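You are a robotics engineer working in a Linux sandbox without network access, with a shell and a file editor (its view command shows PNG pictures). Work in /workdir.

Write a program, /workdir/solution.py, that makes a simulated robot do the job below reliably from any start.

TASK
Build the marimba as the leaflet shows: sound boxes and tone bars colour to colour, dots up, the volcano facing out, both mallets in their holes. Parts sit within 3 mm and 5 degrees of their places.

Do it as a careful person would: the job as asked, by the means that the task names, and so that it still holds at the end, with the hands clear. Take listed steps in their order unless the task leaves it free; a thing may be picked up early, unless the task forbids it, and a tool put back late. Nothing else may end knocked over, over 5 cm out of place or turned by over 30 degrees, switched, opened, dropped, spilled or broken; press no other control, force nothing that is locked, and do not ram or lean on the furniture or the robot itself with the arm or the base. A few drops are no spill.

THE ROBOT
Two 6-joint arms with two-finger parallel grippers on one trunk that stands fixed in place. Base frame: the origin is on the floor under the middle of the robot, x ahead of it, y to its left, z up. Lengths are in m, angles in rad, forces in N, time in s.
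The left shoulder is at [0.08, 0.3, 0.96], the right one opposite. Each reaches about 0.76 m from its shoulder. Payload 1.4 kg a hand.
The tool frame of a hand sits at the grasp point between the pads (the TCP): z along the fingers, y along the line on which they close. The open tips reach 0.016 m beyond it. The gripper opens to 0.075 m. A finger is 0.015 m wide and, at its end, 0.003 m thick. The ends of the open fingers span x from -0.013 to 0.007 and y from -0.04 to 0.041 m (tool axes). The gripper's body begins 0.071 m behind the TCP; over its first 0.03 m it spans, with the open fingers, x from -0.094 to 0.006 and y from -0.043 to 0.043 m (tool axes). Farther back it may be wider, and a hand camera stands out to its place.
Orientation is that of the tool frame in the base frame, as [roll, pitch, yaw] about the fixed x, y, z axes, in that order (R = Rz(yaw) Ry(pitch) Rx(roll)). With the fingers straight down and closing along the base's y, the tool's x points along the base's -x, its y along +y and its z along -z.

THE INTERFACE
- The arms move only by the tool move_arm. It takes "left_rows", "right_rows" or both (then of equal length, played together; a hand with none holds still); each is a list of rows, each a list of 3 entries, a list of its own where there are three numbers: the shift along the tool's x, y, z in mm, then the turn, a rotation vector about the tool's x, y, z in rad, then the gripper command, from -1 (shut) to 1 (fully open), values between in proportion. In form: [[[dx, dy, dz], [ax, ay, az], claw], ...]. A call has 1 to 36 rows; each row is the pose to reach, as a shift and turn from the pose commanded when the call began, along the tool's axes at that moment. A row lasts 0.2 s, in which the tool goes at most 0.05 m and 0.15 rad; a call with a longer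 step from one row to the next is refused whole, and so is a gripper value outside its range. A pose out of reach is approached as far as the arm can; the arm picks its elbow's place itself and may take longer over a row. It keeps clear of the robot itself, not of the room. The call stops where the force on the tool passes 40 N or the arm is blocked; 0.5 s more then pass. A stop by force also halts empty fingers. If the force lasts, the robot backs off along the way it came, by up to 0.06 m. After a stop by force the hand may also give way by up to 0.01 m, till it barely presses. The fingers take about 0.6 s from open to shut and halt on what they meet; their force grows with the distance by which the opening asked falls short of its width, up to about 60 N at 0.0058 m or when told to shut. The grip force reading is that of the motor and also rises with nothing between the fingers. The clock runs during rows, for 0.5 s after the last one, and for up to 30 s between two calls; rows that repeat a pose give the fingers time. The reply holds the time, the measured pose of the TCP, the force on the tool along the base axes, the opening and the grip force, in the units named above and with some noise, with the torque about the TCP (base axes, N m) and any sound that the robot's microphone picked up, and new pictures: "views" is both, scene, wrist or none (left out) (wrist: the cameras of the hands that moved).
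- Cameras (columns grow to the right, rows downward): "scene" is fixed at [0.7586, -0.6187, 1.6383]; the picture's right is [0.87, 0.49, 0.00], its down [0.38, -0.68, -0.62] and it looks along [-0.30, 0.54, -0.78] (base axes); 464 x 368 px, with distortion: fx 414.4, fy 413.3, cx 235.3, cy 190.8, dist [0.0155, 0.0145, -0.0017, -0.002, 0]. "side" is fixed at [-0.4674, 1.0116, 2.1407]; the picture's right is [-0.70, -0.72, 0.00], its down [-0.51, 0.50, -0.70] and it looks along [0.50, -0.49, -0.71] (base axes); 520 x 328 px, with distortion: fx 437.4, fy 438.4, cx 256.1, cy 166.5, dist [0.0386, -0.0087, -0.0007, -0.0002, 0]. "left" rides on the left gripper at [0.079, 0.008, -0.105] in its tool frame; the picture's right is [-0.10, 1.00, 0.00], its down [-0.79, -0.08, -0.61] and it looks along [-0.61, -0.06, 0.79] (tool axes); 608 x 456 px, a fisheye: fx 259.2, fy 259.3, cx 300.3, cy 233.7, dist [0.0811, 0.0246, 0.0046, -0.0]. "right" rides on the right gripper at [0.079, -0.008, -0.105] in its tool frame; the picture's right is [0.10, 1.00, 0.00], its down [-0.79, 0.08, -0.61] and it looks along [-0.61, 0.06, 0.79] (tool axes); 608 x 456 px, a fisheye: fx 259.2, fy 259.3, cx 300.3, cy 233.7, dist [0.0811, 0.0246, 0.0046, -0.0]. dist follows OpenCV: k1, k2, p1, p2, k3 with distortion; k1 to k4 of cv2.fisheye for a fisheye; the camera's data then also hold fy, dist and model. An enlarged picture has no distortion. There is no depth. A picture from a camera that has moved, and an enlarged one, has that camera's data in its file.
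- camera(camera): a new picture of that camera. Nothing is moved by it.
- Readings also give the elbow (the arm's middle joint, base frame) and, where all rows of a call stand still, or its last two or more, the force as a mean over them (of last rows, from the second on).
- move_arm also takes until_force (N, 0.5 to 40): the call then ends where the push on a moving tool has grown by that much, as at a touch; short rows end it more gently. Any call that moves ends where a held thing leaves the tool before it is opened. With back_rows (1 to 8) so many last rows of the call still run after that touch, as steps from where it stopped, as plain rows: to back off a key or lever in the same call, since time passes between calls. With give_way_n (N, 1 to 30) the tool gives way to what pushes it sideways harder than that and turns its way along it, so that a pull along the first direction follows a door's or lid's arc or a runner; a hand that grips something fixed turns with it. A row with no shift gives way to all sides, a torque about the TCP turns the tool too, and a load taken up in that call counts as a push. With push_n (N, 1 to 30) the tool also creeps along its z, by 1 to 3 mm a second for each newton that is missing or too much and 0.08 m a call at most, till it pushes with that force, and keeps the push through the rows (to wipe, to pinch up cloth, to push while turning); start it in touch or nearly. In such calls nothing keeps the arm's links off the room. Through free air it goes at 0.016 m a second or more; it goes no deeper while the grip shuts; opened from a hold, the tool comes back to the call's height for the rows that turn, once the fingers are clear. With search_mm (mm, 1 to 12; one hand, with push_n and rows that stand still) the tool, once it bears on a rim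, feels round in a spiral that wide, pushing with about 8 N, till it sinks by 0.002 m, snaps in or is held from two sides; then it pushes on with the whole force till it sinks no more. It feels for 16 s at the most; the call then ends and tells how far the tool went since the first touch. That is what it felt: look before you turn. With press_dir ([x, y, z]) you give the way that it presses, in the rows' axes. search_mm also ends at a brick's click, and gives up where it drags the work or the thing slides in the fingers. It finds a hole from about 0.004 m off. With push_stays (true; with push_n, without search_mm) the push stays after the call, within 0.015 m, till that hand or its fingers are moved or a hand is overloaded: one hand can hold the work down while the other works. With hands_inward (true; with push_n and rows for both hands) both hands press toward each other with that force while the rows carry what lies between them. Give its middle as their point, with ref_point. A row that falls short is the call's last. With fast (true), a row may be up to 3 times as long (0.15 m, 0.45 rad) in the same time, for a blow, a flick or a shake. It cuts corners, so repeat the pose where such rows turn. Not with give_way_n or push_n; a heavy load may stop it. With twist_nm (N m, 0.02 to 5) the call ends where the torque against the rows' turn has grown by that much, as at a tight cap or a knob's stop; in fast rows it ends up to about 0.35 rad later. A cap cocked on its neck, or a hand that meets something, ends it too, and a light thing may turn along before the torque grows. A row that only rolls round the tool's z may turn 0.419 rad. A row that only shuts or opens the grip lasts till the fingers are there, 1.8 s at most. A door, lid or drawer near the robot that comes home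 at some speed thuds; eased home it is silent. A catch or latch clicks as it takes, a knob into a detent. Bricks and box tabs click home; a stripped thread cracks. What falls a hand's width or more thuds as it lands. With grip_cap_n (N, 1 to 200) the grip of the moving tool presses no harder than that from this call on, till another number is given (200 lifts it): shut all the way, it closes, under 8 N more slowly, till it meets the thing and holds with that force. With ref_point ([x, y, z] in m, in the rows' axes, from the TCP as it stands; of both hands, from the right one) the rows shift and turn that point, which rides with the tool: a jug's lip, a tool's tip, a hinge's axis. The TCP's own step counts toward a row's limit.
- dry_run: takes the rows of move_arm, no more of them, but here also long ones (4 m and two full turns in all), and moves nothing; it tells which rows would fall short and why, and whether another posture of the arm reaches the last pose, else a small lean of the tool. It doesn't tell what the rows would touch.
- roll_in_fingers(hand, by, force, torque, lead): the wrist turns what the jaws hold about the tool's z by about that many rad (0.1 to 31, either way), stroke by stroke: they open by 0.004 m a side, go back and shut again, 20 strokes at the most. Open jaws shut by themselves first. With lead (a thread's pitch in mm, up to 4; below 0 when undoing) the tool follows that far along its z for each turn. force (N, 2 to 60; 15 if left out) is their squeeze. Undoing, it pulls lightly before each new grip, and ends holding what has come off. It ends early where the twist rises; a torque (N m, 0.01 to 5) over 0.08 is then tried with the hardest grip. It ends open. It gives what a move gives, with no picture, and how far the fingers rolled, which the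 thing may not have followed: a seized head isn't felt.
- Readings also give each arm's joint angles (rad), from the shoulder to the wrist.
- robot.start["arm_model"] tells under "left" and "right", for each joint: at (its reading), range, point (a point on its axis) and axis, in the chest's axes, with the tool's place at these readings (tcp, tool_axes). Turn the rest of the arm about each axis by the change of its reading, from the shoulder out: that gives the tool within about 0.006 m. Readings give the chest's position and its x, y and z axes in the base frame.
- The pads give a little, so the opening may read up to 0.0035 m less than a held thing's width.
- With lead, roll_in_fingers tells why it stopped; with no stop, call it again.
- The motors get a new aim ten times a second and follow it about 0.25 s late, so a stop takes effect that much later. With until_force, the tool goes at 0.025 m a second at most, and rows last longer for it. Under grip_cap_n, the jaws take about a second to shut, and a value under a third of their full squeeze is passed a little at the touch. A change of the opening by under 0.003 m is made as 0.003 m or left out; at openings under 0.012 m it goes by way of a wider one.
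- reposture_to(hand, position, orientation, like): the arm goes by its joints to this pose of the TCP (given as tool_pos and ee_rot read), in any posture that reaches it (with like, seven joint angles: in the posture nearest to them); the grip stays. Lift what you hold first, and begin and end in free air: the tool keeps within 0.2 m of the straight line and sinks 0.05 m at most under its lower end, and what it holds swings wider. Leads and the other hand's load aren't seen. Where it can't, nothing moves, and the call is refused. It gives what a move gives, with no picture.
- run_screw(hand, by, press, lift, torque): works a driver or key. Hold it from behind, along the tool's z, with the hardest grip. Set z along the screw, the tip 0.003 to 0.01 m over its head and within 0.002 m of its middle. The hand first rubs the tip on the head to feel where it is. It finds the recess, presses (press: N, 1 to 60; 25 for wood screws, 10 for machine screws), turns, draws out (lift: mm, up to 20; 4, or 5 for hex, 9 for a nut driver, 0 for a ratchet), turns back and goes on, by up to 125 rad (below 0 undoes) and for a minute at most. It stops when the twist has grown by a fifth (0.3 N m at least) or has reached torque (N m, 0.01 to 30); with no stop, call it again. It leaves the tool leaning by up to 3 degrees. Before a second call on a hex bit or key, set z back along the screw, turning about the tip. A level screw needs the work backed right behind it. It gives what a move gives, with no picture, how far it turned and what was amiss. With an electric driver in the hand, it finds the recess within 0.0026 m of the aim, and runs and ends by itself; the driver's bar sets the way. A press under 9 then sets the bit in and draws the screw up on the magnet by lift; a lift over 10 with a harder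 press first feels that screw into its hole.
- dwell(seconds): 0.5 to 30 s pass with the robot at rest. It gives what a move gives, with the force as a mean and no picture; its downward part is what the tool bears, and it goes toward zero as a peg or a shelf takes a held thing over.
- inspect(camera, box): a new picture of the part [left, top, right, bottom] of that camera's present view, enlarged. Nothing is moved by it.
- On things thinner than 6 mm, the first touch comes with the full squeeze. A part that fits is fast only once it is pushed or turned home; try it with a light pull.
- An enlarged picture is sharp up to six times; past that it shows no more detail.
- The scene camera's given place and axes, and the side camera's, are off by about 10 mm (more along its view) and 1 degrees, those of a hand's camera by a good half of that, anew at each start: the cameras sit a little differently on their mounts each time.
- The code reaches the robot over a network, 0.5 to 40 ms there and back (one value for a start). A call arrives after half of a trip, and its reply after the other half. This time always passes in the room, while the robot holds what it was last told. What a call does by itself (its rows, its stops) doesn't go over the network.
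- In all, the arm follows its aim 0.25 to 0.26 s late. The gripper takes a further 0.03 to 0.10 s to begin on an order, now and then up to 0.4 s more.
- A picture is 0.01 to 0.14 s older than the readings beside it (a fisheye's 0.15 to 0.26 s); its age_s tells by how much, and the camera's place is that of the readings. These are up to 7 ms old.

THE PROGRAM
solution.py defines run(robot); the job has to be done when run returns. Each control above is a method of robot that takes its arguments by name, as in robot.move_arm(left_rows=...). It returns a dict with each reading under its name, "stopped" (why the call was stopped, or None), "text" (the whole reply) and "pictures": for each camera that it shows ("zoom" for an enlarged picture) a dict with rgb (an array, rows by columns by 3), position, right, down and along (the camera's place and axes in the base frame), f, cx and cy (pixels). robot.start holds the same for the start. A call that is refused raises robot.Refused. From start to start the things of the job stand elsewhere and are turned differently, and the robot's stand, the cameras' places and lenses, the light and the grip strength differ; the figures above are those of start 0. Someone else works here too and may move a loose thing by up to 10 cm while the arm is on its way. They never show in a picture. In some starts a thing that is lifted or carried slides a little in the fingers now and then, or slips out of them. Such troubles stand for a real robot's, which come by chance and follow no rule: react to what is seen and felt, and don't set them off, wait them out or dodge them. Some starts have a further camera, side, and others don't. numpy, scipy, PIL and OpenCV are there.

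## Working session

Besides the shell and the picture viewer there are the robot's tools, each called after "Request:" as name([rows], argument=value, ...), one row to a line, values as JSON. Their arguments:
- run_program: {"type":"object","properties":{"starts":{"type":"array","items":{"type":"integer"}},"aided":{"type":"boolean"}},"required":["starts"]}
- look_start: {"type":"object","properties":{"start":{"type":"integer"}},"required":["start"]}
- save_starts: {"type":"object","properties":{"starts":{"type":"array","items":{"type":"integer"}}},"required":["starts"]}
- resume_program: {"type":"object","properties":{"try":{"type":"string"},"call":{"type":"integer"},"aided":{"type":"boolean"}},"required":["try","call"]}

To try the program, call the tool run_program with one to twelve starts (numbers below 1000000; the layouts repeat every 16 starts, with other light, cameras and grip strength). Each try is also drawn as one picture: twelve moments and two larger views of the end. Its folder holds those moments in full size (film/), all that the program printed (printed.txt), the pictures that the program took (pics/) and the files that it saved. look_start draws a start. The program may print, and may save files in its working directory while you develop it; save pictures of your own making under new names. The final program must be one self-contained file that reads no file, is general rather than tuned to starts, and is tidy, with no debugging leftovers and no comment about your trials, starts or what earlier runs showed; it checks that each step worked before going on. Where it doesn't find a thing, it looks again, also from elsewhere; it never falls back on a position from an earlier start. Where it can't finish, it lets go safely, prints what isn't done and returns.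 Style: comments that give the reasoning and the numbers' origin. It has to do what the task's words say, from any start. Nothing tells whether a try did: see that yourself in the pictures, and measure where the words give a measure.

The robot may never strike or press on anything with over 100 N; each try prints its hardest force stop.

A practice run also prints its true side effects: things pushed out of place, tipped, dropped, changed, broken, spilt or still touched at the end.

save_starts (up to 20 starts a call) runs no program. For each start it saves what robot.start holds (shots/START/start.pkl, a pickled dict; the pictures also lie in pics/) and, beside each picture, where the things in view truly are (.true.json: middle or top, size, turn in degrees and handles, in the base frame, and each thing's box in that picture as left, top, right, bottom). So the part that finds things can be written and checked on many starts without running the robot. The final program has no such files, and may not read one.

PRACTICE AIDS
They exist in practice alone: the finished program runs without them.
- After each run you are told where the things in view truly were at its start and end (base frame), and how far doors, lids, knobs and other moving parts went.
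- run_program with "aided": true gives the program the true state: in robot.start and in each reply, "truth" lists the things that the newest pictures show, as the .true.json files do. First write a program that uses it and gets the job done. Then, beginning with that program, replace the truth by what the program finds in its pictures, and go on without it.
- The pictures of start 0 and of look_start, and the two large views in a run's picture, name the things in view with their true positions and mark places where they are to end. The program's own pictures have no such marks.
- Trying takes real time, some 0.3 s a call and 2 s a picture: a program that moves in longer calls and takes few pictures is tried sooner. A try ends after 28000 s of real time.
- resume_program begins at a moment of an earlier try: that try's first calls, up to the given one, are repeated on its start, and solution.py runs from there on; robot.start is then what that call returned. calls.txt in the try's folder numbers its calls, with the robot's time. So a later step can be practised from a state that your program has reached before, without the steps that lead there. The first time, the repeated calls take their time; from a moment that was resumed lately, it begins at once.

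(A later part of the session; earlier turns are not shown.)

```bash
cd /workdir; wc -l src/*.py
```

```text
   114 src/a_geom.py
   214 src/b_shape.py
   148 src/c_models.py
   306 src/d_fit.py
   349 src/e_arm.py
   191 src/f_find.py
   557 src/g_world.py
   326 src/h_plan.py
   308 src/i_hands.py
   309 src/j_nudge.py
   321 src/k_task.py
  3143 total
```

```bash
cd /workdir; cat src/a_geom.py src/b_shape.py src/c_models.py
```

```text
import collections
import contextlib
import functools
import itertools

import cv2
import numpy as np
from scipy.ndimage import gaussian_filter, map_coordinates
from scipy.sparse.csgraph import dijkstra
from scipy.spatial import ConvexHull
from scipy.spatial.transform import Rotation

# ======================================================================================
# Rigid motions
# ======================================================================================

MM = 1e-3
DEG = np.pi / 180
UP = np.array([0.0, 0.0, 1.0])


def turn_about(axis, angle):
    """Rotation matrices about the x, y or z axis (0, 1, 2); angle may be an array."""
    angle = np.asarray(angle, float)
    R = np.zeros(angle.shape + (3, 3))
    i, j = (axis + 1) % 3, (axis + 2) % 3
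    R[..., axis, axis] = 1
    R[..., i, i] = R[..., j, j] = np.cos(angle)
    R[..., j, i] = np.sin(angle)
    R[..., i, j] = -np.sin(angle)
    return R


def rx(angle):
    return turn_about(0, angle)


def ry(angle):
    return turn_about(1, angle)


def rz(angle):
    return turn_about(2, angle)


def pose(R=np.eye(3), p=(0, 0, 0)):
    """4 x 4 poses from rotations and positions; either may be a stack."""
    R, p = np.asarray(R, float), np.asarray(p, float)
    T = np.zeros(np.broadcast_shapes(R.shape[:-2], p.shape[:-1]) + (4, 4))
    T[..., :3, :3], T[..., :3, 3], T[..., 3, 3] = R, p, 1
    return T


def shift(p):
    return pose(p=p)


HALF_TURN = pose(rz(np.pi))


def inv(T):
    Rt = np.swapaxes(T[..., :3, :3], -1, -2)
    return pose(Rt, -(Rt @ T[..., :3, 3:])[..., 0])


def carry(T, points):
    """Points (n, 3) of a body, seen from where the body has the pose or poses T."""
    return np.asarray(points) @ np.swapaxes(T[..., :3, :3], -1, -2) + T[..., None, :3, 3]


def spot(T, point):
    return T[..., :3, :3] @ np.asarray(point, float) + T[..., :3, 3]


def rexp(v):
    return Rotation.from_rotvec(v).as_matrix()


def rlog(R):
    return Rotation.from_matrix(R).as_rotvec()


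def norm(v):
    return np.linalg.norm(v, axis=-1)


def unit(v):
    v = np.asarray(v, float)
    return v / np.maximum(norm(v), 1e-12)[..., None]


def gap(A, B):
    """Distance and angle between two poses."""
    return norm(A[:3, 3] - B[:3, 3]), norm(rlog(A[:3, :3].T @ B[:3, :3]))


def blend(A, B, shares):
    """Poses on the straight way from A to B."""
    shares = np.asarray(shares, float)[..., None]
    turn = rlog(A[:3, :3].T @ B[:3, :3])
    return pose(A[:3, :3] @ rexp(shares * turn), A[:3, 3] + shares * (B[:3, 3] - A[:3, 3]))


def heading(T):
    return np.arctan2(T[1, 0], T[0, 0])


def grid(*axes):
    return np.array(list(itertools.product(*axes)), float)


def leading(flags):
    """How many of the flags are true before the first false one."""
    return int(np.argmin(np.append(flags, False)))
# ======================================================================================
# Shapes: unions of convex pieces, which can be hit by rays and whose edges can be sought
# ======================================================================================

# What a surface is made of, with its red, green and blue in the light that makes the table mid grey,
# before the camera rounds off the highlights. Measured in pictures of the kit.
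PAINTS = {
    "red": (245, 50, 41), "orange": (307, 144, 55), "yellow": (289, 244, 74), "green": (74, 182, 83),
    "teal": (56, 190, 195), "blue": (59, 91, 216), "purple": (124, 66, 188), "pink": (311, 145, 212),
    "wood": (178, 120, 68), "dark": (57, 35, 25), "felt": (49, 43, 37), "brass": (130, 75, 22),
    "bar": (134, 59, 39), "hole": (24, 9, 7), "cream": (239, 208, 141), "stick": (211, 160, 96),
    "head": (65, 49, 39), "robot": (58, 54, 52), "table": (150, 150, 148), "paper": (273, 273, 290),
    "pine": (29, 64, 32), "maroon": (110, 20, 14), "unknown": (150, 130, 110),
}
PAINT = {name: k for k, name in enumerate(PAINTS)}
COLOURS = list(PAINTS)[:8]
EDGE_STEP = 1.5 * MM


def cuboid(xs, ys, zs):
    return grid(xs, ys, zs)


def frustum(*levels):
    """Rectangles (half x, half y, z) round the z axis."""
    return np.vstack([grid((-x, x), (-y, y), (z,)) for x, y, z in levels])


def lathe(x, y, levels, sides=12):
    """Circles (radius, z) round an upright axis, as polygons of the same mean radius."""
    a = (np.arange(sides) + 0.5) * 2 * np.pi / sides
    grow = 2 / (1 + np.cos(np.pi / sides))
    return np.vstack([np.c_[x + r * grow * np.cos(a), y + r * grow * np.sin(a), np.full(sides, z)]
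                      for r, z in levels])


def rod(start, end, radius, sides=10):
    along = unit(np.subtract(end, start))
    across = unit(np.cross(along, np.eye(3)[np.abs(along).argmin()]))
    levels = [(radius, 0), (radius, norm(np.subtract(end, start)))]
    return lathe(0, 0, levels, sides) @ [across, np.cross(along, across), along] + start


class Shape:
    """pieces: (corners in mm, paint[, "round" or "mute"]). Of a round piece only the outline
    and the sharp rims show as edges; a mute piece hides things but its edges aren't sought.
    blocks: the coarser six-sided solids that moves keep clear of; the pieces if left out."""

    def __init__(self, pieces, blocks=None):
        self.corners = [np.asarray(piece[0], float) * MM for piece in pieces]
        self.paints = np.array([PAINT[piece[1]] for piece in pieces])
        planes = [self.faces(corners) for corners in self.corners]
        most = max(map(len, planes))
        padded = np.array([np.vstack([p, np.tile(p[0], (most - len(p), 1))]) for p in planes], np.float32)
        self.normals, self.offsets = padded[..., :3].copy(), padded[..., 3].copy()
        self.centres = np.array([(c.min(0) + c.max(0)) / 2 for c in self.corners], np.float32)
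        self.radii = np.array([norm(c - m).max() for c, m in zip(self.corners, self.centres)], np.float32)
        everything = np.vstack(self.corners)
        self.low, self.high = everything.min(0), everything.max(0)
        self.middle, self.radius = (self.low + self.high) / 2, norm(self.high - self.low) / 2
        self.hull = everything[ConvexHull(everything).vertices]
        self.sample_edges(planes, [piece[2] if len(piece) > 2 else "" for piece in pieces])
        self.sample_skin()
        self.blocks = np.array([c for c in self.corners if len(c) == 8]) if blocks is None else np.array(blocks) * MM
        # The outward normals of the long sides that the shape can lie on: those that its middle is over.
        around = self.faces(self.blocks.reshape(-1, 3))
        heights = -around[:, :3] @ self.middle - around[:, 3]
        below = self.middle + heights[:, None] * around[:, :3]
        self.sides = around[((below @ around[:, :3].T + around[:, 3]).max(1) < 1e-6) & (heights < 0.03), :3]

    @staticmethod
    def faces(corners):
        found = []
        for plane in ConvexHull(corners).equations:
            if not any(np.abs(plane - other).max() < 1e-5 for other in found):
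                found.append(plane)
        return np.array(found)

    def sample_edges(self, planes, styles):
        rows = []
        for k, (corners, faces, style) in enumerate(zip(self.corners, planes, styles)):
            if style == "mute":
                continue
            on = np.abs(corners @ faces[:, :3].T + faces[:, 3]) < 1e-6
            for i, j in zip(*np.nonzero(np.triu(on.astype(int) @ on.T >= 2, 1))):
                first, second = faces[on[i] & on[j], :3][:2]
                length = norm(corners[j] - corners[i])
                count = int(round(length / EDGE_STEP + 0.1))
                soft = style == "round" and first @ second > 0.68
                for share in (np.arange(count) + 0.5) / max(count, 1):
                    rows.append([*(corners[i] + share * (corners[j] - corners[i])),
                                 *(corners[j] - corners[i]) / length, *first, *second, soft, k, i, j, share])
        rows = np.array(rows).reshape(-1, 17)
        outside = rows[:, :3] + 0.2 * MM * unit(rows[:, 6:9] + rows[:, 9:12])
        rows = rows[self.depth_inside(outside) < 0]
        # In random order, so that any leading share of the samples is spread over all the edges.
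        rows = rows[np.random.default_rng(0).permutation(len(rows))]
        self.edge_points, self.edge_ways = rows[:, :3], rows[:, 3:6]
        self.edge_faces, self.edge_soft = rows[:, 6:12].reshape(-1, 2, 3), rows[:, 12] > 0
        self.edge_source = rows[:, 13:]

    def sample_skin(self, count=4000):
        """Points spread evenly over the outside, in random order, with their normals and paints."""
        hulls = [ConvexHull(corners) for corners in self.corners]
        triangles = np.vstack([hull.points[hull.simplices] for hull in hulls])
        normals = np.vstack([hull.equations[:, :3] for hull in hulls])
        paints = np.repeat(self.paints, [len(hull.simplices) for hull in hulls])
        areas = norm(np.cross(triangles[:, 1] - triangles[:, 0], triangles[:, 2] - triangles[:, 0])) / 2
        rng = np.random.default_rng(0)
        chosen = rng.choice(len(areas), count, p=areas / areas.sum())
        points = np.einsum("nk,nkc->nc", rng.dirichlet([1, 1, 1], count), triangles[chosen])
        bare = self.depth_inside(points + 0.03 * MM * normals[chosen]) < 0
        self.skin, self.skin_normals, self.skin_paints = points[bare], normals[chosen[bare]], paints[chosen[bare]]
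        self.area = areas.sum() * bare.mean()

    def depth_inside(self, points):
        """How deep each point lies in the shape; below zero outside."""
        return np.max([-(points @ n.T + d).max(1) for n, d in zip(self.normals, self.offsets)], 0)

    def cast(self, origin, rays):
        """For the unit rays that hit: their index, the distance, the piece and the face's normal."""
        origin, rays = origin.astype(np.float32), rays.astype(np.float32)
        towards = self.centres - origin
        along = rays @ towards.T
        ray, piece = np.nonzero((along ** 2 > (towards ** 2).sum(1) - self.radii ** 2) & (along > -self.radii))
        slope = np.einsum("pkc,pc->pk", self.normals[piece], rays[ray])
        slope[np.abs(slope) < 1e-9] = 1e-9
        reach = -(self.normals @ origin + self.offsets)[piece] / slope
        entries = np.where(slope < 0, reach, -np.inf)
        face, entry = entries.argmax(1), entries.max(1)
        hits = np.nonzero((entry < np.where(slope > 0, reach, np.inf).min(1)) & (entry > 0))[0]
        hits = hits[np.argsort(entry[hits])]
        hits = hits[np.unique(ray[hits], return_index=True)[1]]
        return ray[hits], entry[hits], piece[hits], self.normals[piece[hits], face[hits]]


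class Thing:
    """A shape at a pose in the base frame, which is good to about `doubt`."""

    def __init__(self, name, shape, T):
        self.name, self.shape, self.T, self.doubt = name, shape, T, 2 * MM

    def away_from(self, T):
        """How far the point of it that is farthest off lies from where it would be at the pose T."""
        return norm(carry(self.T, self.shape.hull) - carry(T, self.shape.hull)).max(-1)

    @property
    def centre(self):
        return spot(self.T, self.shape.middle)


def trace(origin, rays, things):
    """What each ray meets first: distance, index of the thing (-1: none), paint, normal."""
    depth, owner = np.full(len(rays), 9.0), np.full(len(rays), -1)
    paint, normal = np.full(len(rays), PAINT["unknown"]), np.tile(UP, (len(rays), 1))
    for k, thing in enumerate(things):
        towards, R = thing.centre - origin, thing.T[:3, :3]
        along = rays @ towards
        near = np.nonzero((along ** 2 > towards @ towards - thing.shape.radius ** 2)
                          & (along > -thing.shape.radius))[0]
        if len(near):
            ray, distance, piece, face = thing.shape.cast((origin - thing.T[:3, 3]) @ R, rays[near] @ R)
            first = distance < depth[near[ray]]
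            ray = near[ray[first]]
            depth[ray], owner[ray] = distance[first], k
            paint[ray], normal[ray] = thing.shape.paints[piece[first]], face[first] @ R.T
    return depth, owner, paint, normal


def crossed(a, b):
    """Unit cross products of vectors whose coordinates run along the last axis but one."""
    c = np.stack([a[..., i, :] * b[..., j, :] - a[..., j, :] * b[..., i, :] for i, j in ((1, 2), (2, 0), (0, 1))], -2)
    c[..., 2, :] += 1e-12
    return c / np.sqrt((c * c).sum(-2, keepdims=True))


def block_axes(corners):
    """The six face normals and the three edge directions of blocks (8, 3, n)."""
    c = corners.reshape(2, 2, 2, 3, -1)
    faces = np.stack([c[0], c[1], c[:, 0], c[:, 1], c[:, :, 0], c[:, :, 1]])
    return crossed(faces[:, 1, 1] - faces[:, 0, 0], faces[:, 1, 0] - faces[:, 0, 1]), (faces[1::2] - faces[::2]).sum((1, 2))


def clearance(moving, fixed, enough, pads=0.0):
    """For each of several placings (p, n, 8, 3) of some blocks, their least distance from the fixed
    blocks (m, 8, 3), or (p, m, 8, 3) if those differ too, less each moving block's pad. It is the
    widest gap along any separating axis: below zero in an overlap, and never more than `enough`.
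    The long axes of the arrays are put last, which makes numpy several times faster."""
    moving, fixed = (np.ascontiguousarray(blocks.transpose(2, 3, 1, 0), np.float32)
                     for blocks in (moving, fixed if fixed.ndim == 4 else fixed[None]))
    pads, least = np.broadcast_to(np.float32(pads), moving.shape[2]), np.full(moving.shape[3], float(enough))
    reach, bottom, top = (pads + np.float32(enough))[:, None], fixed.min(0), fixed.max(0)
    low, high = moving.min(0) - reach, moving.max(0) + reach
    own, other = np.nonzero(((low.min(2, initial=9)[:, :, None] < top.max(2, initial=-9)[:, None])
                             & (high.max(2, initial=-9)[:, :, None] > bottom.min(2, initial=9)[:, None])).all(0))
    near = True
    for axis in range(3):
        near = near & (low[axis, own] < top[axis, other]) & (high[axis, own] > bottom[axis, other])
    pair, placings = np.nonzero(near)
    for start in range(0, len(pair), 1500):
        k, placing = pair[start:start + 1500], placings[start:start + 1500]
        first, second = (blocks.reshape(8, 3, -1).take(number * blocks.shape[3] + placing % blocks.shape[3], 2)
                         for blocks, number in ((moving, own[k]), (fixed, other[k])))
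        (normals_1, edges_1), (normals_2, edges_2) = block_axes(first), block_axes(second)
        axes = np.concatenate([normals_1, normals_2, crossed(edges_1[:, None], edges_2).reshape(9, 3, -1)])
        first, second = np.einsum("kdn,adn->kan", first, axes), np.einsum("kdn,adn->kan", second, axes)
        gaps = np.maximum(first.min(0) - second.max(0), second.min(0) - first.max(0)).max(0)
        np.minimum.at(least, placing, gaps - pads[own[k]])
    return least


def blocks_at(blocks, T):
    """Blocks (n, 8, 3) of a body at one pose or several."""
    return carry(T, blocks.reshape(-1, 3)).reshape(T.shape[:-2] + blocks.shape)
# ======================================================================================
# The kit, the furniture and the robot's own links, in mm, as measured in pictures of them
# ======================================================================================

TABLE_TOP = 0.74
DECK, RAIL, PIN_TOP, SILL = 117.0, 142.5, 161.0, 73.0
FINGER_TIP, MALLET_FOOT = 12.0, 29.0


def slot_x(k):
    """Where note k (0: red) sits along the frame: red at the tall wall, pink at the mallets' block."""
    return (k - 3.5) * 46


def bar_length(k):
    return 190 - 9 * k


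def box_length(k):
    return 120 - 7 * k


def rail_y(x):
    """The rails run under the bars' nodes, which lie 0.224 of a bar's length from its ends."""
    return 0.276 * bar_length(x / 46 + 3.5)


def slotted(ends, middles, half_x, half_y, zs):
    """The webs of a plate between a row of slots."""
    xs = [ends[0]] + [x + side * half_x for x in middles for side in (-1, 1)] + [ends[1]]
    return [(cuboid(span, (-half_y, half_y), zs), "wood") for span in zip(xs[::2], xs[1::2])]


def disc(x, y, z, radius, paint):
    return lathe(x, y, [(radius, z), (radius, z + 0.1)], 14), paint, "round"


def frame_shape():
    """x runs from the tall wall to the block; the panel's guides are on the -y side."""
    wall, deck_z = cuboid((-219, -201), (-84.5, 84.5), (0, RAIL)), (DECK - 9.5, DECK)
    pieces = [(wall, "dark"), (cuboid((-92, 92), (-89.4, -70), (SILL - 7, SILL)), "dark")]
    pieces += [(cuboid((200, 241.5), (-70, 70), zs), "dark") for zs in ((83, DECK), (0, 27.5))]
    pieces += slotted((-201, 200), slot_x(np.arange(8)), 14.7, 18.7, deck_z)
    blocks = [wall, pieces[1][0], cuboid((200, 241.5), (-70, 70), (0, DECK)), cuboid((-201, 200), (-70, 70), deck_z)]
    for s in (-1, 1):
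        rail = np.array([(x, s * rail_y(x) + dy, z) for x in (-201, 200) for dy in (-5.3, 5.3) for z in (DECK, RAIL)])
        felt = np.c_[rail[:, :2], np.tile([RAIL, RAIL + 0.05], 4)]
        stretcher = cuboid((-201, 200), (s * 50, s * 66), (8, 24))
        pieces += [(rail, "wood"), (felt, "felt"), (stretcher, "dark"), disc(222, s * 32, DECK, 4.8, "hole"),
                   (cuboid((-201, 200), (s * 18.7, s * 70), deck_z), "wood"),
                   (cuboid((200, 241.5), (s * 52, s * 70), (27.5, 83)), "dark"),
                   (cuboid((s * 81.7, s * 92), (-89.4, -70), (SILL, DECK)), "dark")]
        pieces += [(cuboid((s * 68.3, s * 81.7), ys, (SILL, DECK)), "dark") for ys in ((-89.4, -86), (-76.6, -70))]
        blocks += [rail, stretcher, cuboid((s * 68, s * 92), (-89.4, -70), (SILL, DECK))]
        for x in slot_x(np.arange(8)):
            y = s * rail_y(x)
            pieces.append((lathe(x, y, [(2.3, RAIL), (2.3, PIN_TOP - 4), (1.2, PIN_TOP - 0.5)], 8), "brass", "round"))
            blocks.append(cuboid((x - 2.5, x + 2.5), (y - 2.5, y + 2.5), (RAIL, PIN_TOP)))
    return Shape(pieces, blocks)


def rack_shape():
    pieces = [(cuboid((-240, 240), (-36, 36), (0, 6)), "wood")]
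    pieces += slotted((-240, 240), (np.arange(8) - 3.5) * 50, 15.8, 19.9, (39, 49))
    for s in (-1, 1):
        pieces += [(cuboid((-240, 240), (s * 19.9, s * 30), (6, 49)), "wood"), disc(s * 222, 0, 49, 4.9, "hole")]
    return Shape(pieces, [pieces[0][0], cuboid((-240, 240), (-30, 30), (0, 49))])


def bar_shape(k):
    """The origin is in the middle, the dot on the +z side."""
    half = bar_length(k) / 2
    holes = [disc(0, s * rail_y(slot_x(k)), z, 3.5, "hole") for s in (-1, 1) for z in (6, -6.1)]
    return Shape([(cuboid((-15, 15), (-half, half), (-6, 6)), "bar"), disc(0, 0, 6, 10.7, COLOURS[k])] + holes)


def box_shape(k):
    """The origin is in the middle, the collar and the mouth at the +z end."""
    top, colour = box_length(k) / 2, COLOURS[k]
    collar = frustum((15, 23, top - 20), (15, 23, top))
    body = frustum((2.3, 3.3, -top), (14, 18.4, 20 - top), (14, 18.4, top - 20))
    band, mouth = frustum((14.1, 18.5, top - 48), (14.1, 18.5, top - 36)), frustum((10.6, 14.8, top), (10.6, 14.8, top + 0.1))
    return Shape([(collar, colour), (body, "wood"), (band, colour), (mouth, "hole")], [collar, body[4:], body[:8]])


def panel_pieces(middle=0):
    """The picture is on the -y side; middle is the height of the panel's middle."""
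    def painted(outline, paint, style=""):
        return [(x, y, z + middle) for x, z in outline for y in (-4.1, -4)], paint, style

    return [(cuboid((-80, 80), (-4, 4), (middle - 31, middle + 31)), "cream"),
            painted(grid((-78, 78), (-24, -14.5)), "maroon"),
            painted([(-46.5, -11.5), (-12, 20.5), (-2.5, 20.5), (31.5, -11.5)], "pine"),
            painted([(7.5, -11.5), (28.5, 8), (49.5, -11.5)], "pine"),
            painted(lathe(41, 17.5, [(6, 0)])[:, :2], "red", "round")]


def stand_pieces():
    return [(cuboid((-49.5, 49.5), ys, zs), "wood")
            for ys, zs in (((-25, 25), (0, 6)), ((-17.3, -4.8), (6, 24.6)), ((4.8, 17.3), (6, 24.6)))]


def mallet_shape():
    """The origin is at the foot of the stick."""
    head = lathe(0, 0, [(8.5, 172), (12.8, 177), (12.8, 191), (7.5, 196)], 16)
    return Shape([(lathe(0, 0, [(3.9, 0), (3.9, 172)]), "stick", "round"), (head, "head", "round")],
                 [cuboid((-4, 4), (-4, 4), (0, 172)), cuboid((-12.5, 12.5), (-12.5, 12.5), (172, 196))])


def finger_shape(side):
    """Cross-sections (xs, ys, z) in the tool's frame with the jaws shut. What the hand's camera
    can't see of a finger, its broad root, is only in the blocks, and so is some reserve."""
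    def wedges(sections):
        rings = [grid(xs, ys, (z,)) * [1, side, 1] for xs, ys, z in sections]
        return [np.vstack(pair) for pair in zip(rings, rings[1:])]

    seen = wedges([((-4.6, 6), (-0.5, 3), FINGER_TIP), ((-28.7, 6), (0.9, 6.9), -12), ((-62, 6), (3, 23), -51),
                   ((-62, 6), (3.7, 25), -64)])
    blocks = wedges([((-5, 6.5), (0, 3.2), FINGER_TIP + 0.5), ((-30, 6.5), (0, 7.2), -12), ((-50, 6.5), (1, 16), -33),
                     ((-97, 6.5), (2, 23), -48), ((-97, 6.5), (3, 27), -66)])
    return Shape([(piece, "robot") for piece in seen], blocks)


def link_shape(*cuboids):
    return Shape([(cuboid(*spans), "robot", "mute") for spans in cuboids])


def seat(x, y, z):
    return shift(MM * np.array([x, y, z], float))


FRAME, RACK = frame_shape(), rack_shape()
BARS, BOXES = [bar_shape(k) for k in range(8)], [box_shape(k) for k in range(8)]
PANEL, MALLET = Shape(panel_pieces(), [panel_pieces()[0][0]]), mallet_shape()
STAND, STANDING_PANEL, IN_STAND = Shape(stand_pieces()), Shape(stand_pieces() + panel_pieces(41)), seat(0, 0, 41)
LEAFLET = Shape([([(x, y + dy, z) for x in (-210, 210) for y, z in ((0, 0), (149, 265)) for dy in (0, 2)], "paper")],
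                [[(x, y, z) for x in (-210, 210) for z, ys in ((0, (-1, 180)), (265, (148, 180))) for y in ys]])
TABLE = Shape([(cuboid((0, 720), (-800, 800), (-30, 0)), "table", "mute")])
FINGERS = [finger_shape(side) for side in (-1, 1)]
# The hand is its plate, its round motor (two crossed blocks), the camera and the camera's stalk.
HAND = link_shape(((-94, 6), (-43, 43), (-87, -64)), ((-73, -15), (-18, 18), (-200, -87)),
                  ((-62, -26), (-29, 29), (-200, -87)), ((-85, -72), (-17, 17), (-109, -87)),
                  ((73, 101), (-22, 22), (-133, -103)), ((-15, 73), (-8, 8), (-124, -112)))
WRIST = link_shape(((-30, 30), (-36, 36), (44, 104)), ((30, 100), (-28, 28), (-28, 28)), ((0, 70), (-32, 32), (20, 74)))
FOREARM_LINK = link_shape(((-34, 34), (-38, 38), (-34, 34)), ((-90, -30), (-28, 28), (0, 230)))
UPPER_LINK = link_shape(((-30, 30), (-36, 36), (125, 264)))
TRUNK = link_shape(((-81, 162), (-433, 433), (805, 858)), ((-80, -20), (-30, 30), (858, 1500)),
                   ((12, 123), (247, 353), (858, 995)), ((12, 123), (-353, -247), (858, 995)))
```

```bash
cd /workdir; cat src/d_fit.py
```

```text
# ======================================================================================
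# Pictures, and fitting shapes to the edges in them
# ======================================================================================

# Shadows and gloss change lightness far more than hue, so lightness counts less in an edge.
LAB_WEIGHTS = np.array([0.6, 1.0, 1.0], np.float32)


def to_lab(rgb):
    return cv2.cvtColor(np.asarray(rgb, np.float32) / 255, cv2.COLOR_RGB2Lab) * LAB_WEIGHTS


def round_off(rgb):
    """How the cameras bend bright values toward white."""
    return rgb * 1.03 / (1 + (rgb / 255) ** 3.6) ** (1 / 3.6)


PAINT_LAB = to_lab(round_off(np.array([list(PAINTS.values())])))[0]


def colour_codes(rgb):
    """A cell number for each colour: fine in hue and saturation, coarse in lightness."""
    red, green, blue = np.moveaxis(np.asarray(rgb, np.float32), -1, 0)
    total = red + green + blue + 30
    cells = [(red - green) / total * 56 + 24, (green - blue) / total * 56 + 30, np.log(total / 30) * 4.9]
    return np.ravel_multi_index([cell.astype(int) for cell in cells], CODE_CELLS, "clip").astype(np.uint16)


def colour_odds():
    """For each colour code and paint, the log of how much likelier the colour is on that paint than
    on any. Paints are tried under many lights: dim light is warm, having bounced off wood, and
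    gloss adds white. A twentieth of all pixels are taken to show something else altogether."""
    rng, count = np.random.default_rng(0), 60000
    dimming = rng.normal(-0.05, 0.17, (count, 1)) + rng.exponential(0.45, (count, 1)) * (rng.random((count, 1)) < 0.64)
    warmth = np.maximum(dimming, 0) * rng.random((count, 1)) + rng.normal(0, 0.04, (count, 1))
    light = np.exp(-dimming - warmth * [-0.17, 0.19, 0.8] + rng.normal(0, 0.012, (count, 3)))
    gloss = rng.exponential(np.where(rng.random((count, 1)) < 0.34, 47, 5))
    vividness, noise = rng.normal(1, 0.055, (count, 1)), rng.normal(0, 1.2, (count, 3)) - rng.exponential(6, (count, 1))
    shares = []
    for paint in PAINTS.values():
        rgb = round_off(np.hypot(paint * light, gloss * np.exp(-dimming / 2)))
        rgb = rgb * vividness + rgb.mean(1, keepdims=True) * (1 - vividness) + noise
        cells = np.bincount(colour_codes(np.maximum(rgb, 0)), minlength=np.prod(CODE_CELLS)).reshape(CODE_CELLS)
        shares.append(gaussian_filter(cells / count, 0.6).ravel())
    shares = np.transpose(shares)
    odds = np.log(0.95 * shares / (shares.mean(1, keepdims=True) + 2e-6) + 0.05)
    odds[:, PAINT["unknown"]] = 0.5
    return odds.astype(np.float32)


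CODE_CELLS = (64, 56, 17)
ODDS = colour_odds()


class View:
    """An enlarged (so undistorted) picture with its camera's pose T: x right, y down, z along."""

    CELL = 4        # pixels to a cell of the chart

    def __init__(self, picture, camera="", postures=None, gains=(1, 1, 1)):
        self.raw, self.f, self.camera, self.postures = picture["rgb"], picture["f"], camera, postures
        self.centre = np.array([picture["cx"], picture["cy"]], float)
        self.size = np.array(self.raw.shape[1::-1])
        self.T, self.layers = camera_pose(picture), {}
        self.riders, self.others = [], []           # the robot's links: those that carry the camera, and the rest
        self.balance(gains)

    def balance(self, gains):
        rgb = cv2.GaussianBlur(np.minimum(self.raw * np.float32(gains), 255), (0, 0), 0.7)
        self.lab, self.codes = to_lab(rgb), colour_codes(rgb)

    @property
    def eye(self):
        return self.T[:3, 3]

    def project(self, points):
        """Pixels and depths of points in the base frame."""
        local = (points - self.eye) @ self.T[:3, :3]
        return local[..., :2] / np.maximum(local[..., 2:], 1e-3) * self.f + self.centre, local[..., 2]

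    def rays(self, pixels):
        flat = (pixels - self.centre) / self.f
        return unit(np.concatenate([flat, np.ones_like(flat[..., :1])], -1)) @ self.T[:3, :3].T

    def holds(self, pixels, border=3):
        return ((pixels > border) & (pixels < self.size - 1 - border)).all(-1)

    def slope(self, level):
        """Colour gradients of the picture at 1 / 2**level of its size."""
        small = self.lab
        for _ in range(level):
            small = cv2.pyrDown(small)
        return [cv2.Sobel(small, -1, dx, 1 - dx, scale=1 / 8) for dx in (1, 0)]

    def chart(self, scene):
        """The distance and the paint that a scene puts in each cell of the picture."""
        columns, rows = (np.arange(0, side, self.CELL) + (self.CELL - 1) / 2 for side in self.size)
        depth, paint = np.full((len(rows), len(columns)), 9.0), np.full((len(rows), len(columns)), PAINT["unknown"])
        for thing in scene + self.riders + self.others:
            seen_as = inv(self.T) @ thing.T
            if thing not in self.layers or np.abs(self.layers[thing][0] - seen_as).max() > 0.002:
                outline, ahead = self.project(carry(thing.T, thing.shape.hull))
                low, high = (outline.min(0), outline.max(0)) if ahead.min() > 0.01 else ((0, 0), self.size * (ahead.max() > 0))
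                window = tuple(slice(*np.searchsorted(axis, (low[k], high[k]))) for k, axis in ((1, rows), (0, columns)))
                pixels = np.stack(np.meshgrid(columns[window[1]], rows[window[0]]), -1)
                far, _, colour, _ = trace(self.eye, self.rays(pixels.reshape(-1, 2)), [thing])
                self.layers[thing] = seen_as, window, far.astype(np.float32), colour.astype(np.uint8)
            _, window, far, colour = self.layers[thing]
            nearer = far.reshape(depth[window].shape) < depth[window]
            depth[window][nearer], paint[window][nearer] = far[nearer.ravel()], colour[nearer.ravel()]
        return depth, paint


def camera_pose(picture):
    axes = np.array([picture["right"], picture["down"], picture["along"]]).T
    return pose(rexp(rlog(axes)), picture["position"])


def lookup(image, pixels, smooth=True):
    """Values of an image at an array (n, m, 2) of pixels."""
    return cv2.remap(image, np.ascontiguousarray(pixels, np.float32), None,
                     cv2.INTER_LINEAR if smooth else cv2.INTER_NEAREST, borderMode=cv2.BORDER_REPLICATE)


class Edges:
    """The points on the edges of `sought` that a view should show, with the colour step
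    expected across each. `scene` is everything that can hide them or lie behind them."""

    def __init__(self, view, sought, scene, spacing=4.0, most=900):
        self.view, scene = view, scene + view.riders + view.others
        found = [self.candidates(thing, scene.index(thing), spacing, most) for thing in sought]
        points, ways, owner, index = (np.concatenate(column) for column in zip(*found))
        pixels, depth = view.project(points)
        tangent = unit(view.project(points + 0.1 * MM * ways)[0] - pixels)
        across = tangent[:, ::-1] * [-1, 1]
        # A ray a little to each side tells whether the edge is in sight and what it divides.
        sides = [trace(view.eye, view.rays(pixels + step * across), scene) for step in (-0.9, 0.9)]
        (d0, o0, p0, n0), (d1, o1, p1, n1) = sides
        distance = norm(points - view.eye)
        slack = 1 * MM + 5 * distance / view.f
        jump = np.abs(d0 - d1) > 2 * slack
        keep = ((np.abs(np.minimum(d0, d1) - distance) < slack) & ((o0 == owner) | (o1 == owner))
                & ((p0 != p1) | jump | ((n0 * n1).sum(1) < 0.8)))
        step = PAINT_LAB[p1] - PAINT_LAB[p0]
        plain = (norm(step) < 12) | (p0 == PAINT["unknown"]) | (p1 == PAINT["unknown"])
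        self.points, self.pixels, self.across = points[keep], pixels[keep], across[keep]
        self.depth, self.owner, self.index = depth[keep], owner[keep], index[keep]
        self.step, self.plain = unit(step[keep]).astype(np.float32), plain[keep]
        self.scene = scene

    def candidates(self, thing, owner, spacing, most):
        shape, view = thing.shape, self.view
        sight = spot(inv(thing.T), view.eye) - shape.edge_points
        facing = np.einsum("nfc,nc->nf", shape.edge_faces, sight) > 0
        shown = np.where(shape.edge_soft, facing[:, 0] != facing[:, 1], facing.any(1))
        points = carry(thing.T, shape.edge_points)
        pixels, depth = view.project(points)
        length = EDGE_STEP * view.f / np.maximum(depth, 0.01) * norm(np.cross(shape.edge_ways, unit(sight)))
        rank = np.arange(len(points)) / max(len(points), 1) * spacing / np.maximum(length, 1e-6)
        index = np.nonzero(shown & (rank < 1) & (depth > 0.03) & view.holds(pixels))[0]
        index = index[np.argsort(rank[index])[:most]]
        return points[index], shape.edge_ways[index] @ thing.T[:3, :3].T, np.full(len(index), owner), index

    def __len__(self):
        return len(self.points)

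    def motion(self, freedoms):
        """Pixels moved by each point for a unit of each freedom: (n, 2, 6 * len(freedoms))."""
        view = self.view
        flat = (self.pixels - view.centre) / view.f
        axes = view.T[:3, :3].T
        pull = (axes[:2] - flat[:, :, None] * axes[2]) * (view.f / self.depth)[:, None, None]
        columns = []
        for freedom in freedoms:
            moves = np.array([thing in freedom.members for thing in self.scene], float)[self.owner]
            moves -= view in freedom.members
            twist = np.concatenate([pull, np.cross((self.points - freedom.centre)[:, None], pull)], 2)
            columns.append(moves[:, None, None] * twist @ freedom.basis)
        return np.concatenate(columns, 2)

    def strength(self, slope, chosen=slice(None)):
        """The part of colour slopes (n, m, 3) across the edges that is of the expected kind."""
        size = np.sqrt(np.einsum("nmc,nmc->nm", slope, slope)) + 1e-3
        along = np.maximum(np.einsum("nmc,nc->nm", slope, self.step[chosen]), 0)
        return np.where(self.plain[chosen, None], 0.6 * size, along * along / size)

    def seek(self, reach):
        """The peaks of strength within `reach` pixels: offsets (n, m) and heights from 0 to 1."""
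        steps = np.arange(-reach - 2, reach + 3.0)
        line = self.pixels[:, None] + steps[:, None] * self.across[:, None]
        beside = self.across[:, None, ::-1] * [-1.2, 1.2]
        colours = sum(lookup(self.view.lab, line + k * beside) for k in (-1, 0, 1)) / 3
        strength = self.strength((colours[:, 2:] - colours[:, :-2]) / 2)
        before, middle, after = strength[:, :-2], strength[:, 1:-1], strength[:, 2:]
        peak = (middle > before) & (middle >= after) & (middle > 0.8)
        offsets = steps[2:-2] + (before - after) / np.minimum(2 * (before + after - 2 * middle), -1e-6) * peak
        return offsets, peak * middle / (middle + 3)

    def agreement(self):
        """For each point, from 0 to 1, how surely the picture has its edge just there."""
        if not len(self):
            return np.zeros(0)
        offsets, heights = self.seek(3)
        width = np.maximum(1.3, 0.6 * MM * self.view.f / self.depth)[:, None]
        return (np.minimum(2 * heights, 1) * np.exp(-0.5 * (offsets / width) ** 2)).max(1)


class Freedom:
    """Things and views that may move together, by about `shifts` and `turns` along the axes of `pivot`."""

    def __init__(self, members, pivot, shifts=0, turns=0):
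        self.members = list(members) + [link for member in members for link in getattr(member, "riders", [])]
        self.centre, self.moved = pivot[:3, 3].copy(), np.zeros(6)
        self.basis = np.zeros((6, 6))
        self.basis[:3, :3], self.basis[3:, 3:] = pivot[:3, :3] * shifts, pivot[:3, :3] * turns

    def move(self, amount):
        twist = self.basis @ amount
        change = shift(self.centre + twist[:3]) @ pose(rexp(twist[3:])) @ shift(-self.centre)
        for member in self.members:
            member.T = change @ member.T
        self.centre, self.moved = self.centre + twist[:3], self.moved + amount


def apply_moves(freedoms, amounts):
    for freedom, amount in zip(freedoms, amounts.reshape(-1, 6)):
        freedom.move(amount)


def fit_roughly(views, sought, scene, freedoms, tries=500, rounds=7):
    """Cross-entropy search through the freedoms' range, on ever finer copies of the pictures."""
    sets = []
    for view in views:
        edges = Edges(view, sought, scene, spacing=5, most=2400 // len(sought) + 100)
        chosen = np.lexsort((np.random.default_rng(0).random(len(edges)), edges.plain))[:max(400 // len(views), 150)]
        if len(chosen) > 5:
            sets.append((edges, chosen, edges.motion(freedoms)[chosen].astype(np.float32)))
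    if not sets:
        return
    rng = np.random.default_rng(1)
    moved = np.concatenate([freedom.moved for freedom in freedoms])
    mean, spread = np.zeros(len(moved)), np.eye(len(moved)) * 1.3
    for _ in range(rounds):
        trials = mean + rng.standard_normal((tries, len(mean))) @ spread.T
        trials[0] = mean
        score, count, finest = 0, 0, True
        for edges, chosen, motion in sets:
            scatter = np.sqrt(((motion @ spread) ** 2).sum((1, 2)).mean())
            level = int(np.clip(np.log2(scatter / 2.5 + 1e-6), 0, 3))
            finest &= scatter < 2
            pixels = edges.pixels[chosen, None] + np.swapaxes(motion @ trials.T.astype(np.float32), 1, 2)
            across = edges.across[chosen].astype(np.float32)
            slope = sum(lookup(image, pixels / 2 ** level, False) * across[:, k, None, None]
                        for k, image in enumerate(edges.view.slope(level)))
            strength = edges.strength(slope, chosen)
            score, count = score + (strength / (strength + 3)).sum(0), count + len(chosen)
        best = trials[np.argsort(0.002 * ((trials + moved) ** 2).sum(1) - score / count)[:tries // 12]]
        mean = best.mean(0)
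        spread = np.linalg.cholesky(np.cov(best.T) + 0.15 * spread @ spread.T + 1e-9 * np.eye(len(mean)))
        if finest:
            break
    apply_moves(freedoms, mean)


def fit_finely(views, sought, scene, freedoms, reaches=(6, 3), most=700):
    """Robust least squares on the nearest fitting edges. Gives the covariance of the freedoms."""
    size = 6 * len(freedoms)
    information = np.eye(size)
    for reach in reaches:
        sets = [edges for edges in (Edges(view, sought, scene, most=most) for view in views) if len(edges)]
        if not sets:
            break
        slope = np.vstack([np.einsum("nc,nck->nk", e.across, e.motion(freedoms)) for e in sets])
        offsets, heights = (np.vstack(column) for column in zip(*[e.seek(reach) for e in sets]))
        # Neighbouring points err alike, so each counts as a reading good to 2 px or 1 mm.
        trust = np.concatenate([np.where(e.plain, 0.6, 1) / (4 + (MM * e.view.f / e.depth) ** 2 / 2) for e in sets])
        moved, amounts = np.concatenate([freedom.moved for freedom in freedoms]), np.zeros(size)
        for width in np.geomspace(reach / 1.5, max(reach / 4, 0.9), 6):
            misses = offsets - (slope @ amounts)[:, None]
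            weights = heights * np.exp(-0.5 * (misses / width) ** 2)
            pick = np.arange(len(misses)), weights.argmax(1)
            weighted = slope * (weights[pick] * trust)[:, None]
            information = weighted.T @ slope + np.eye(size)
            amounts = np.linalg.solve(information, weighted.T @ offsets[pick] - moved)
        apply_moves(freedoms, amounts)
    return np.linalg.inv(information)


def fit(views, sought, scene, freedoms):
    fit_roughly(views, sought, scene, freedoms)
    return fit_finely(views, sought, scene, freedoms)


def matches(views, things, scene):
    """For each thing, how well its clear edges agree with the pictures (0 to 1), and how many are in sight."""
    sums = np.zeros((len(things), 2))
    for edges in (Edges(view, things, scene) for view in views):
        agreement = edges.agreement()
        for k, thing in enumerate(things):
            own = (edges.owner == edges.scene.index(thing)) & ~edges.plain
            sums[k] += agreement[own].sum(), own.sum()
    return [(total / (count + 3), count) for total, count in sums]


def match(views, thing, scene):
    return matches(views, [thing], scene)[0]
```

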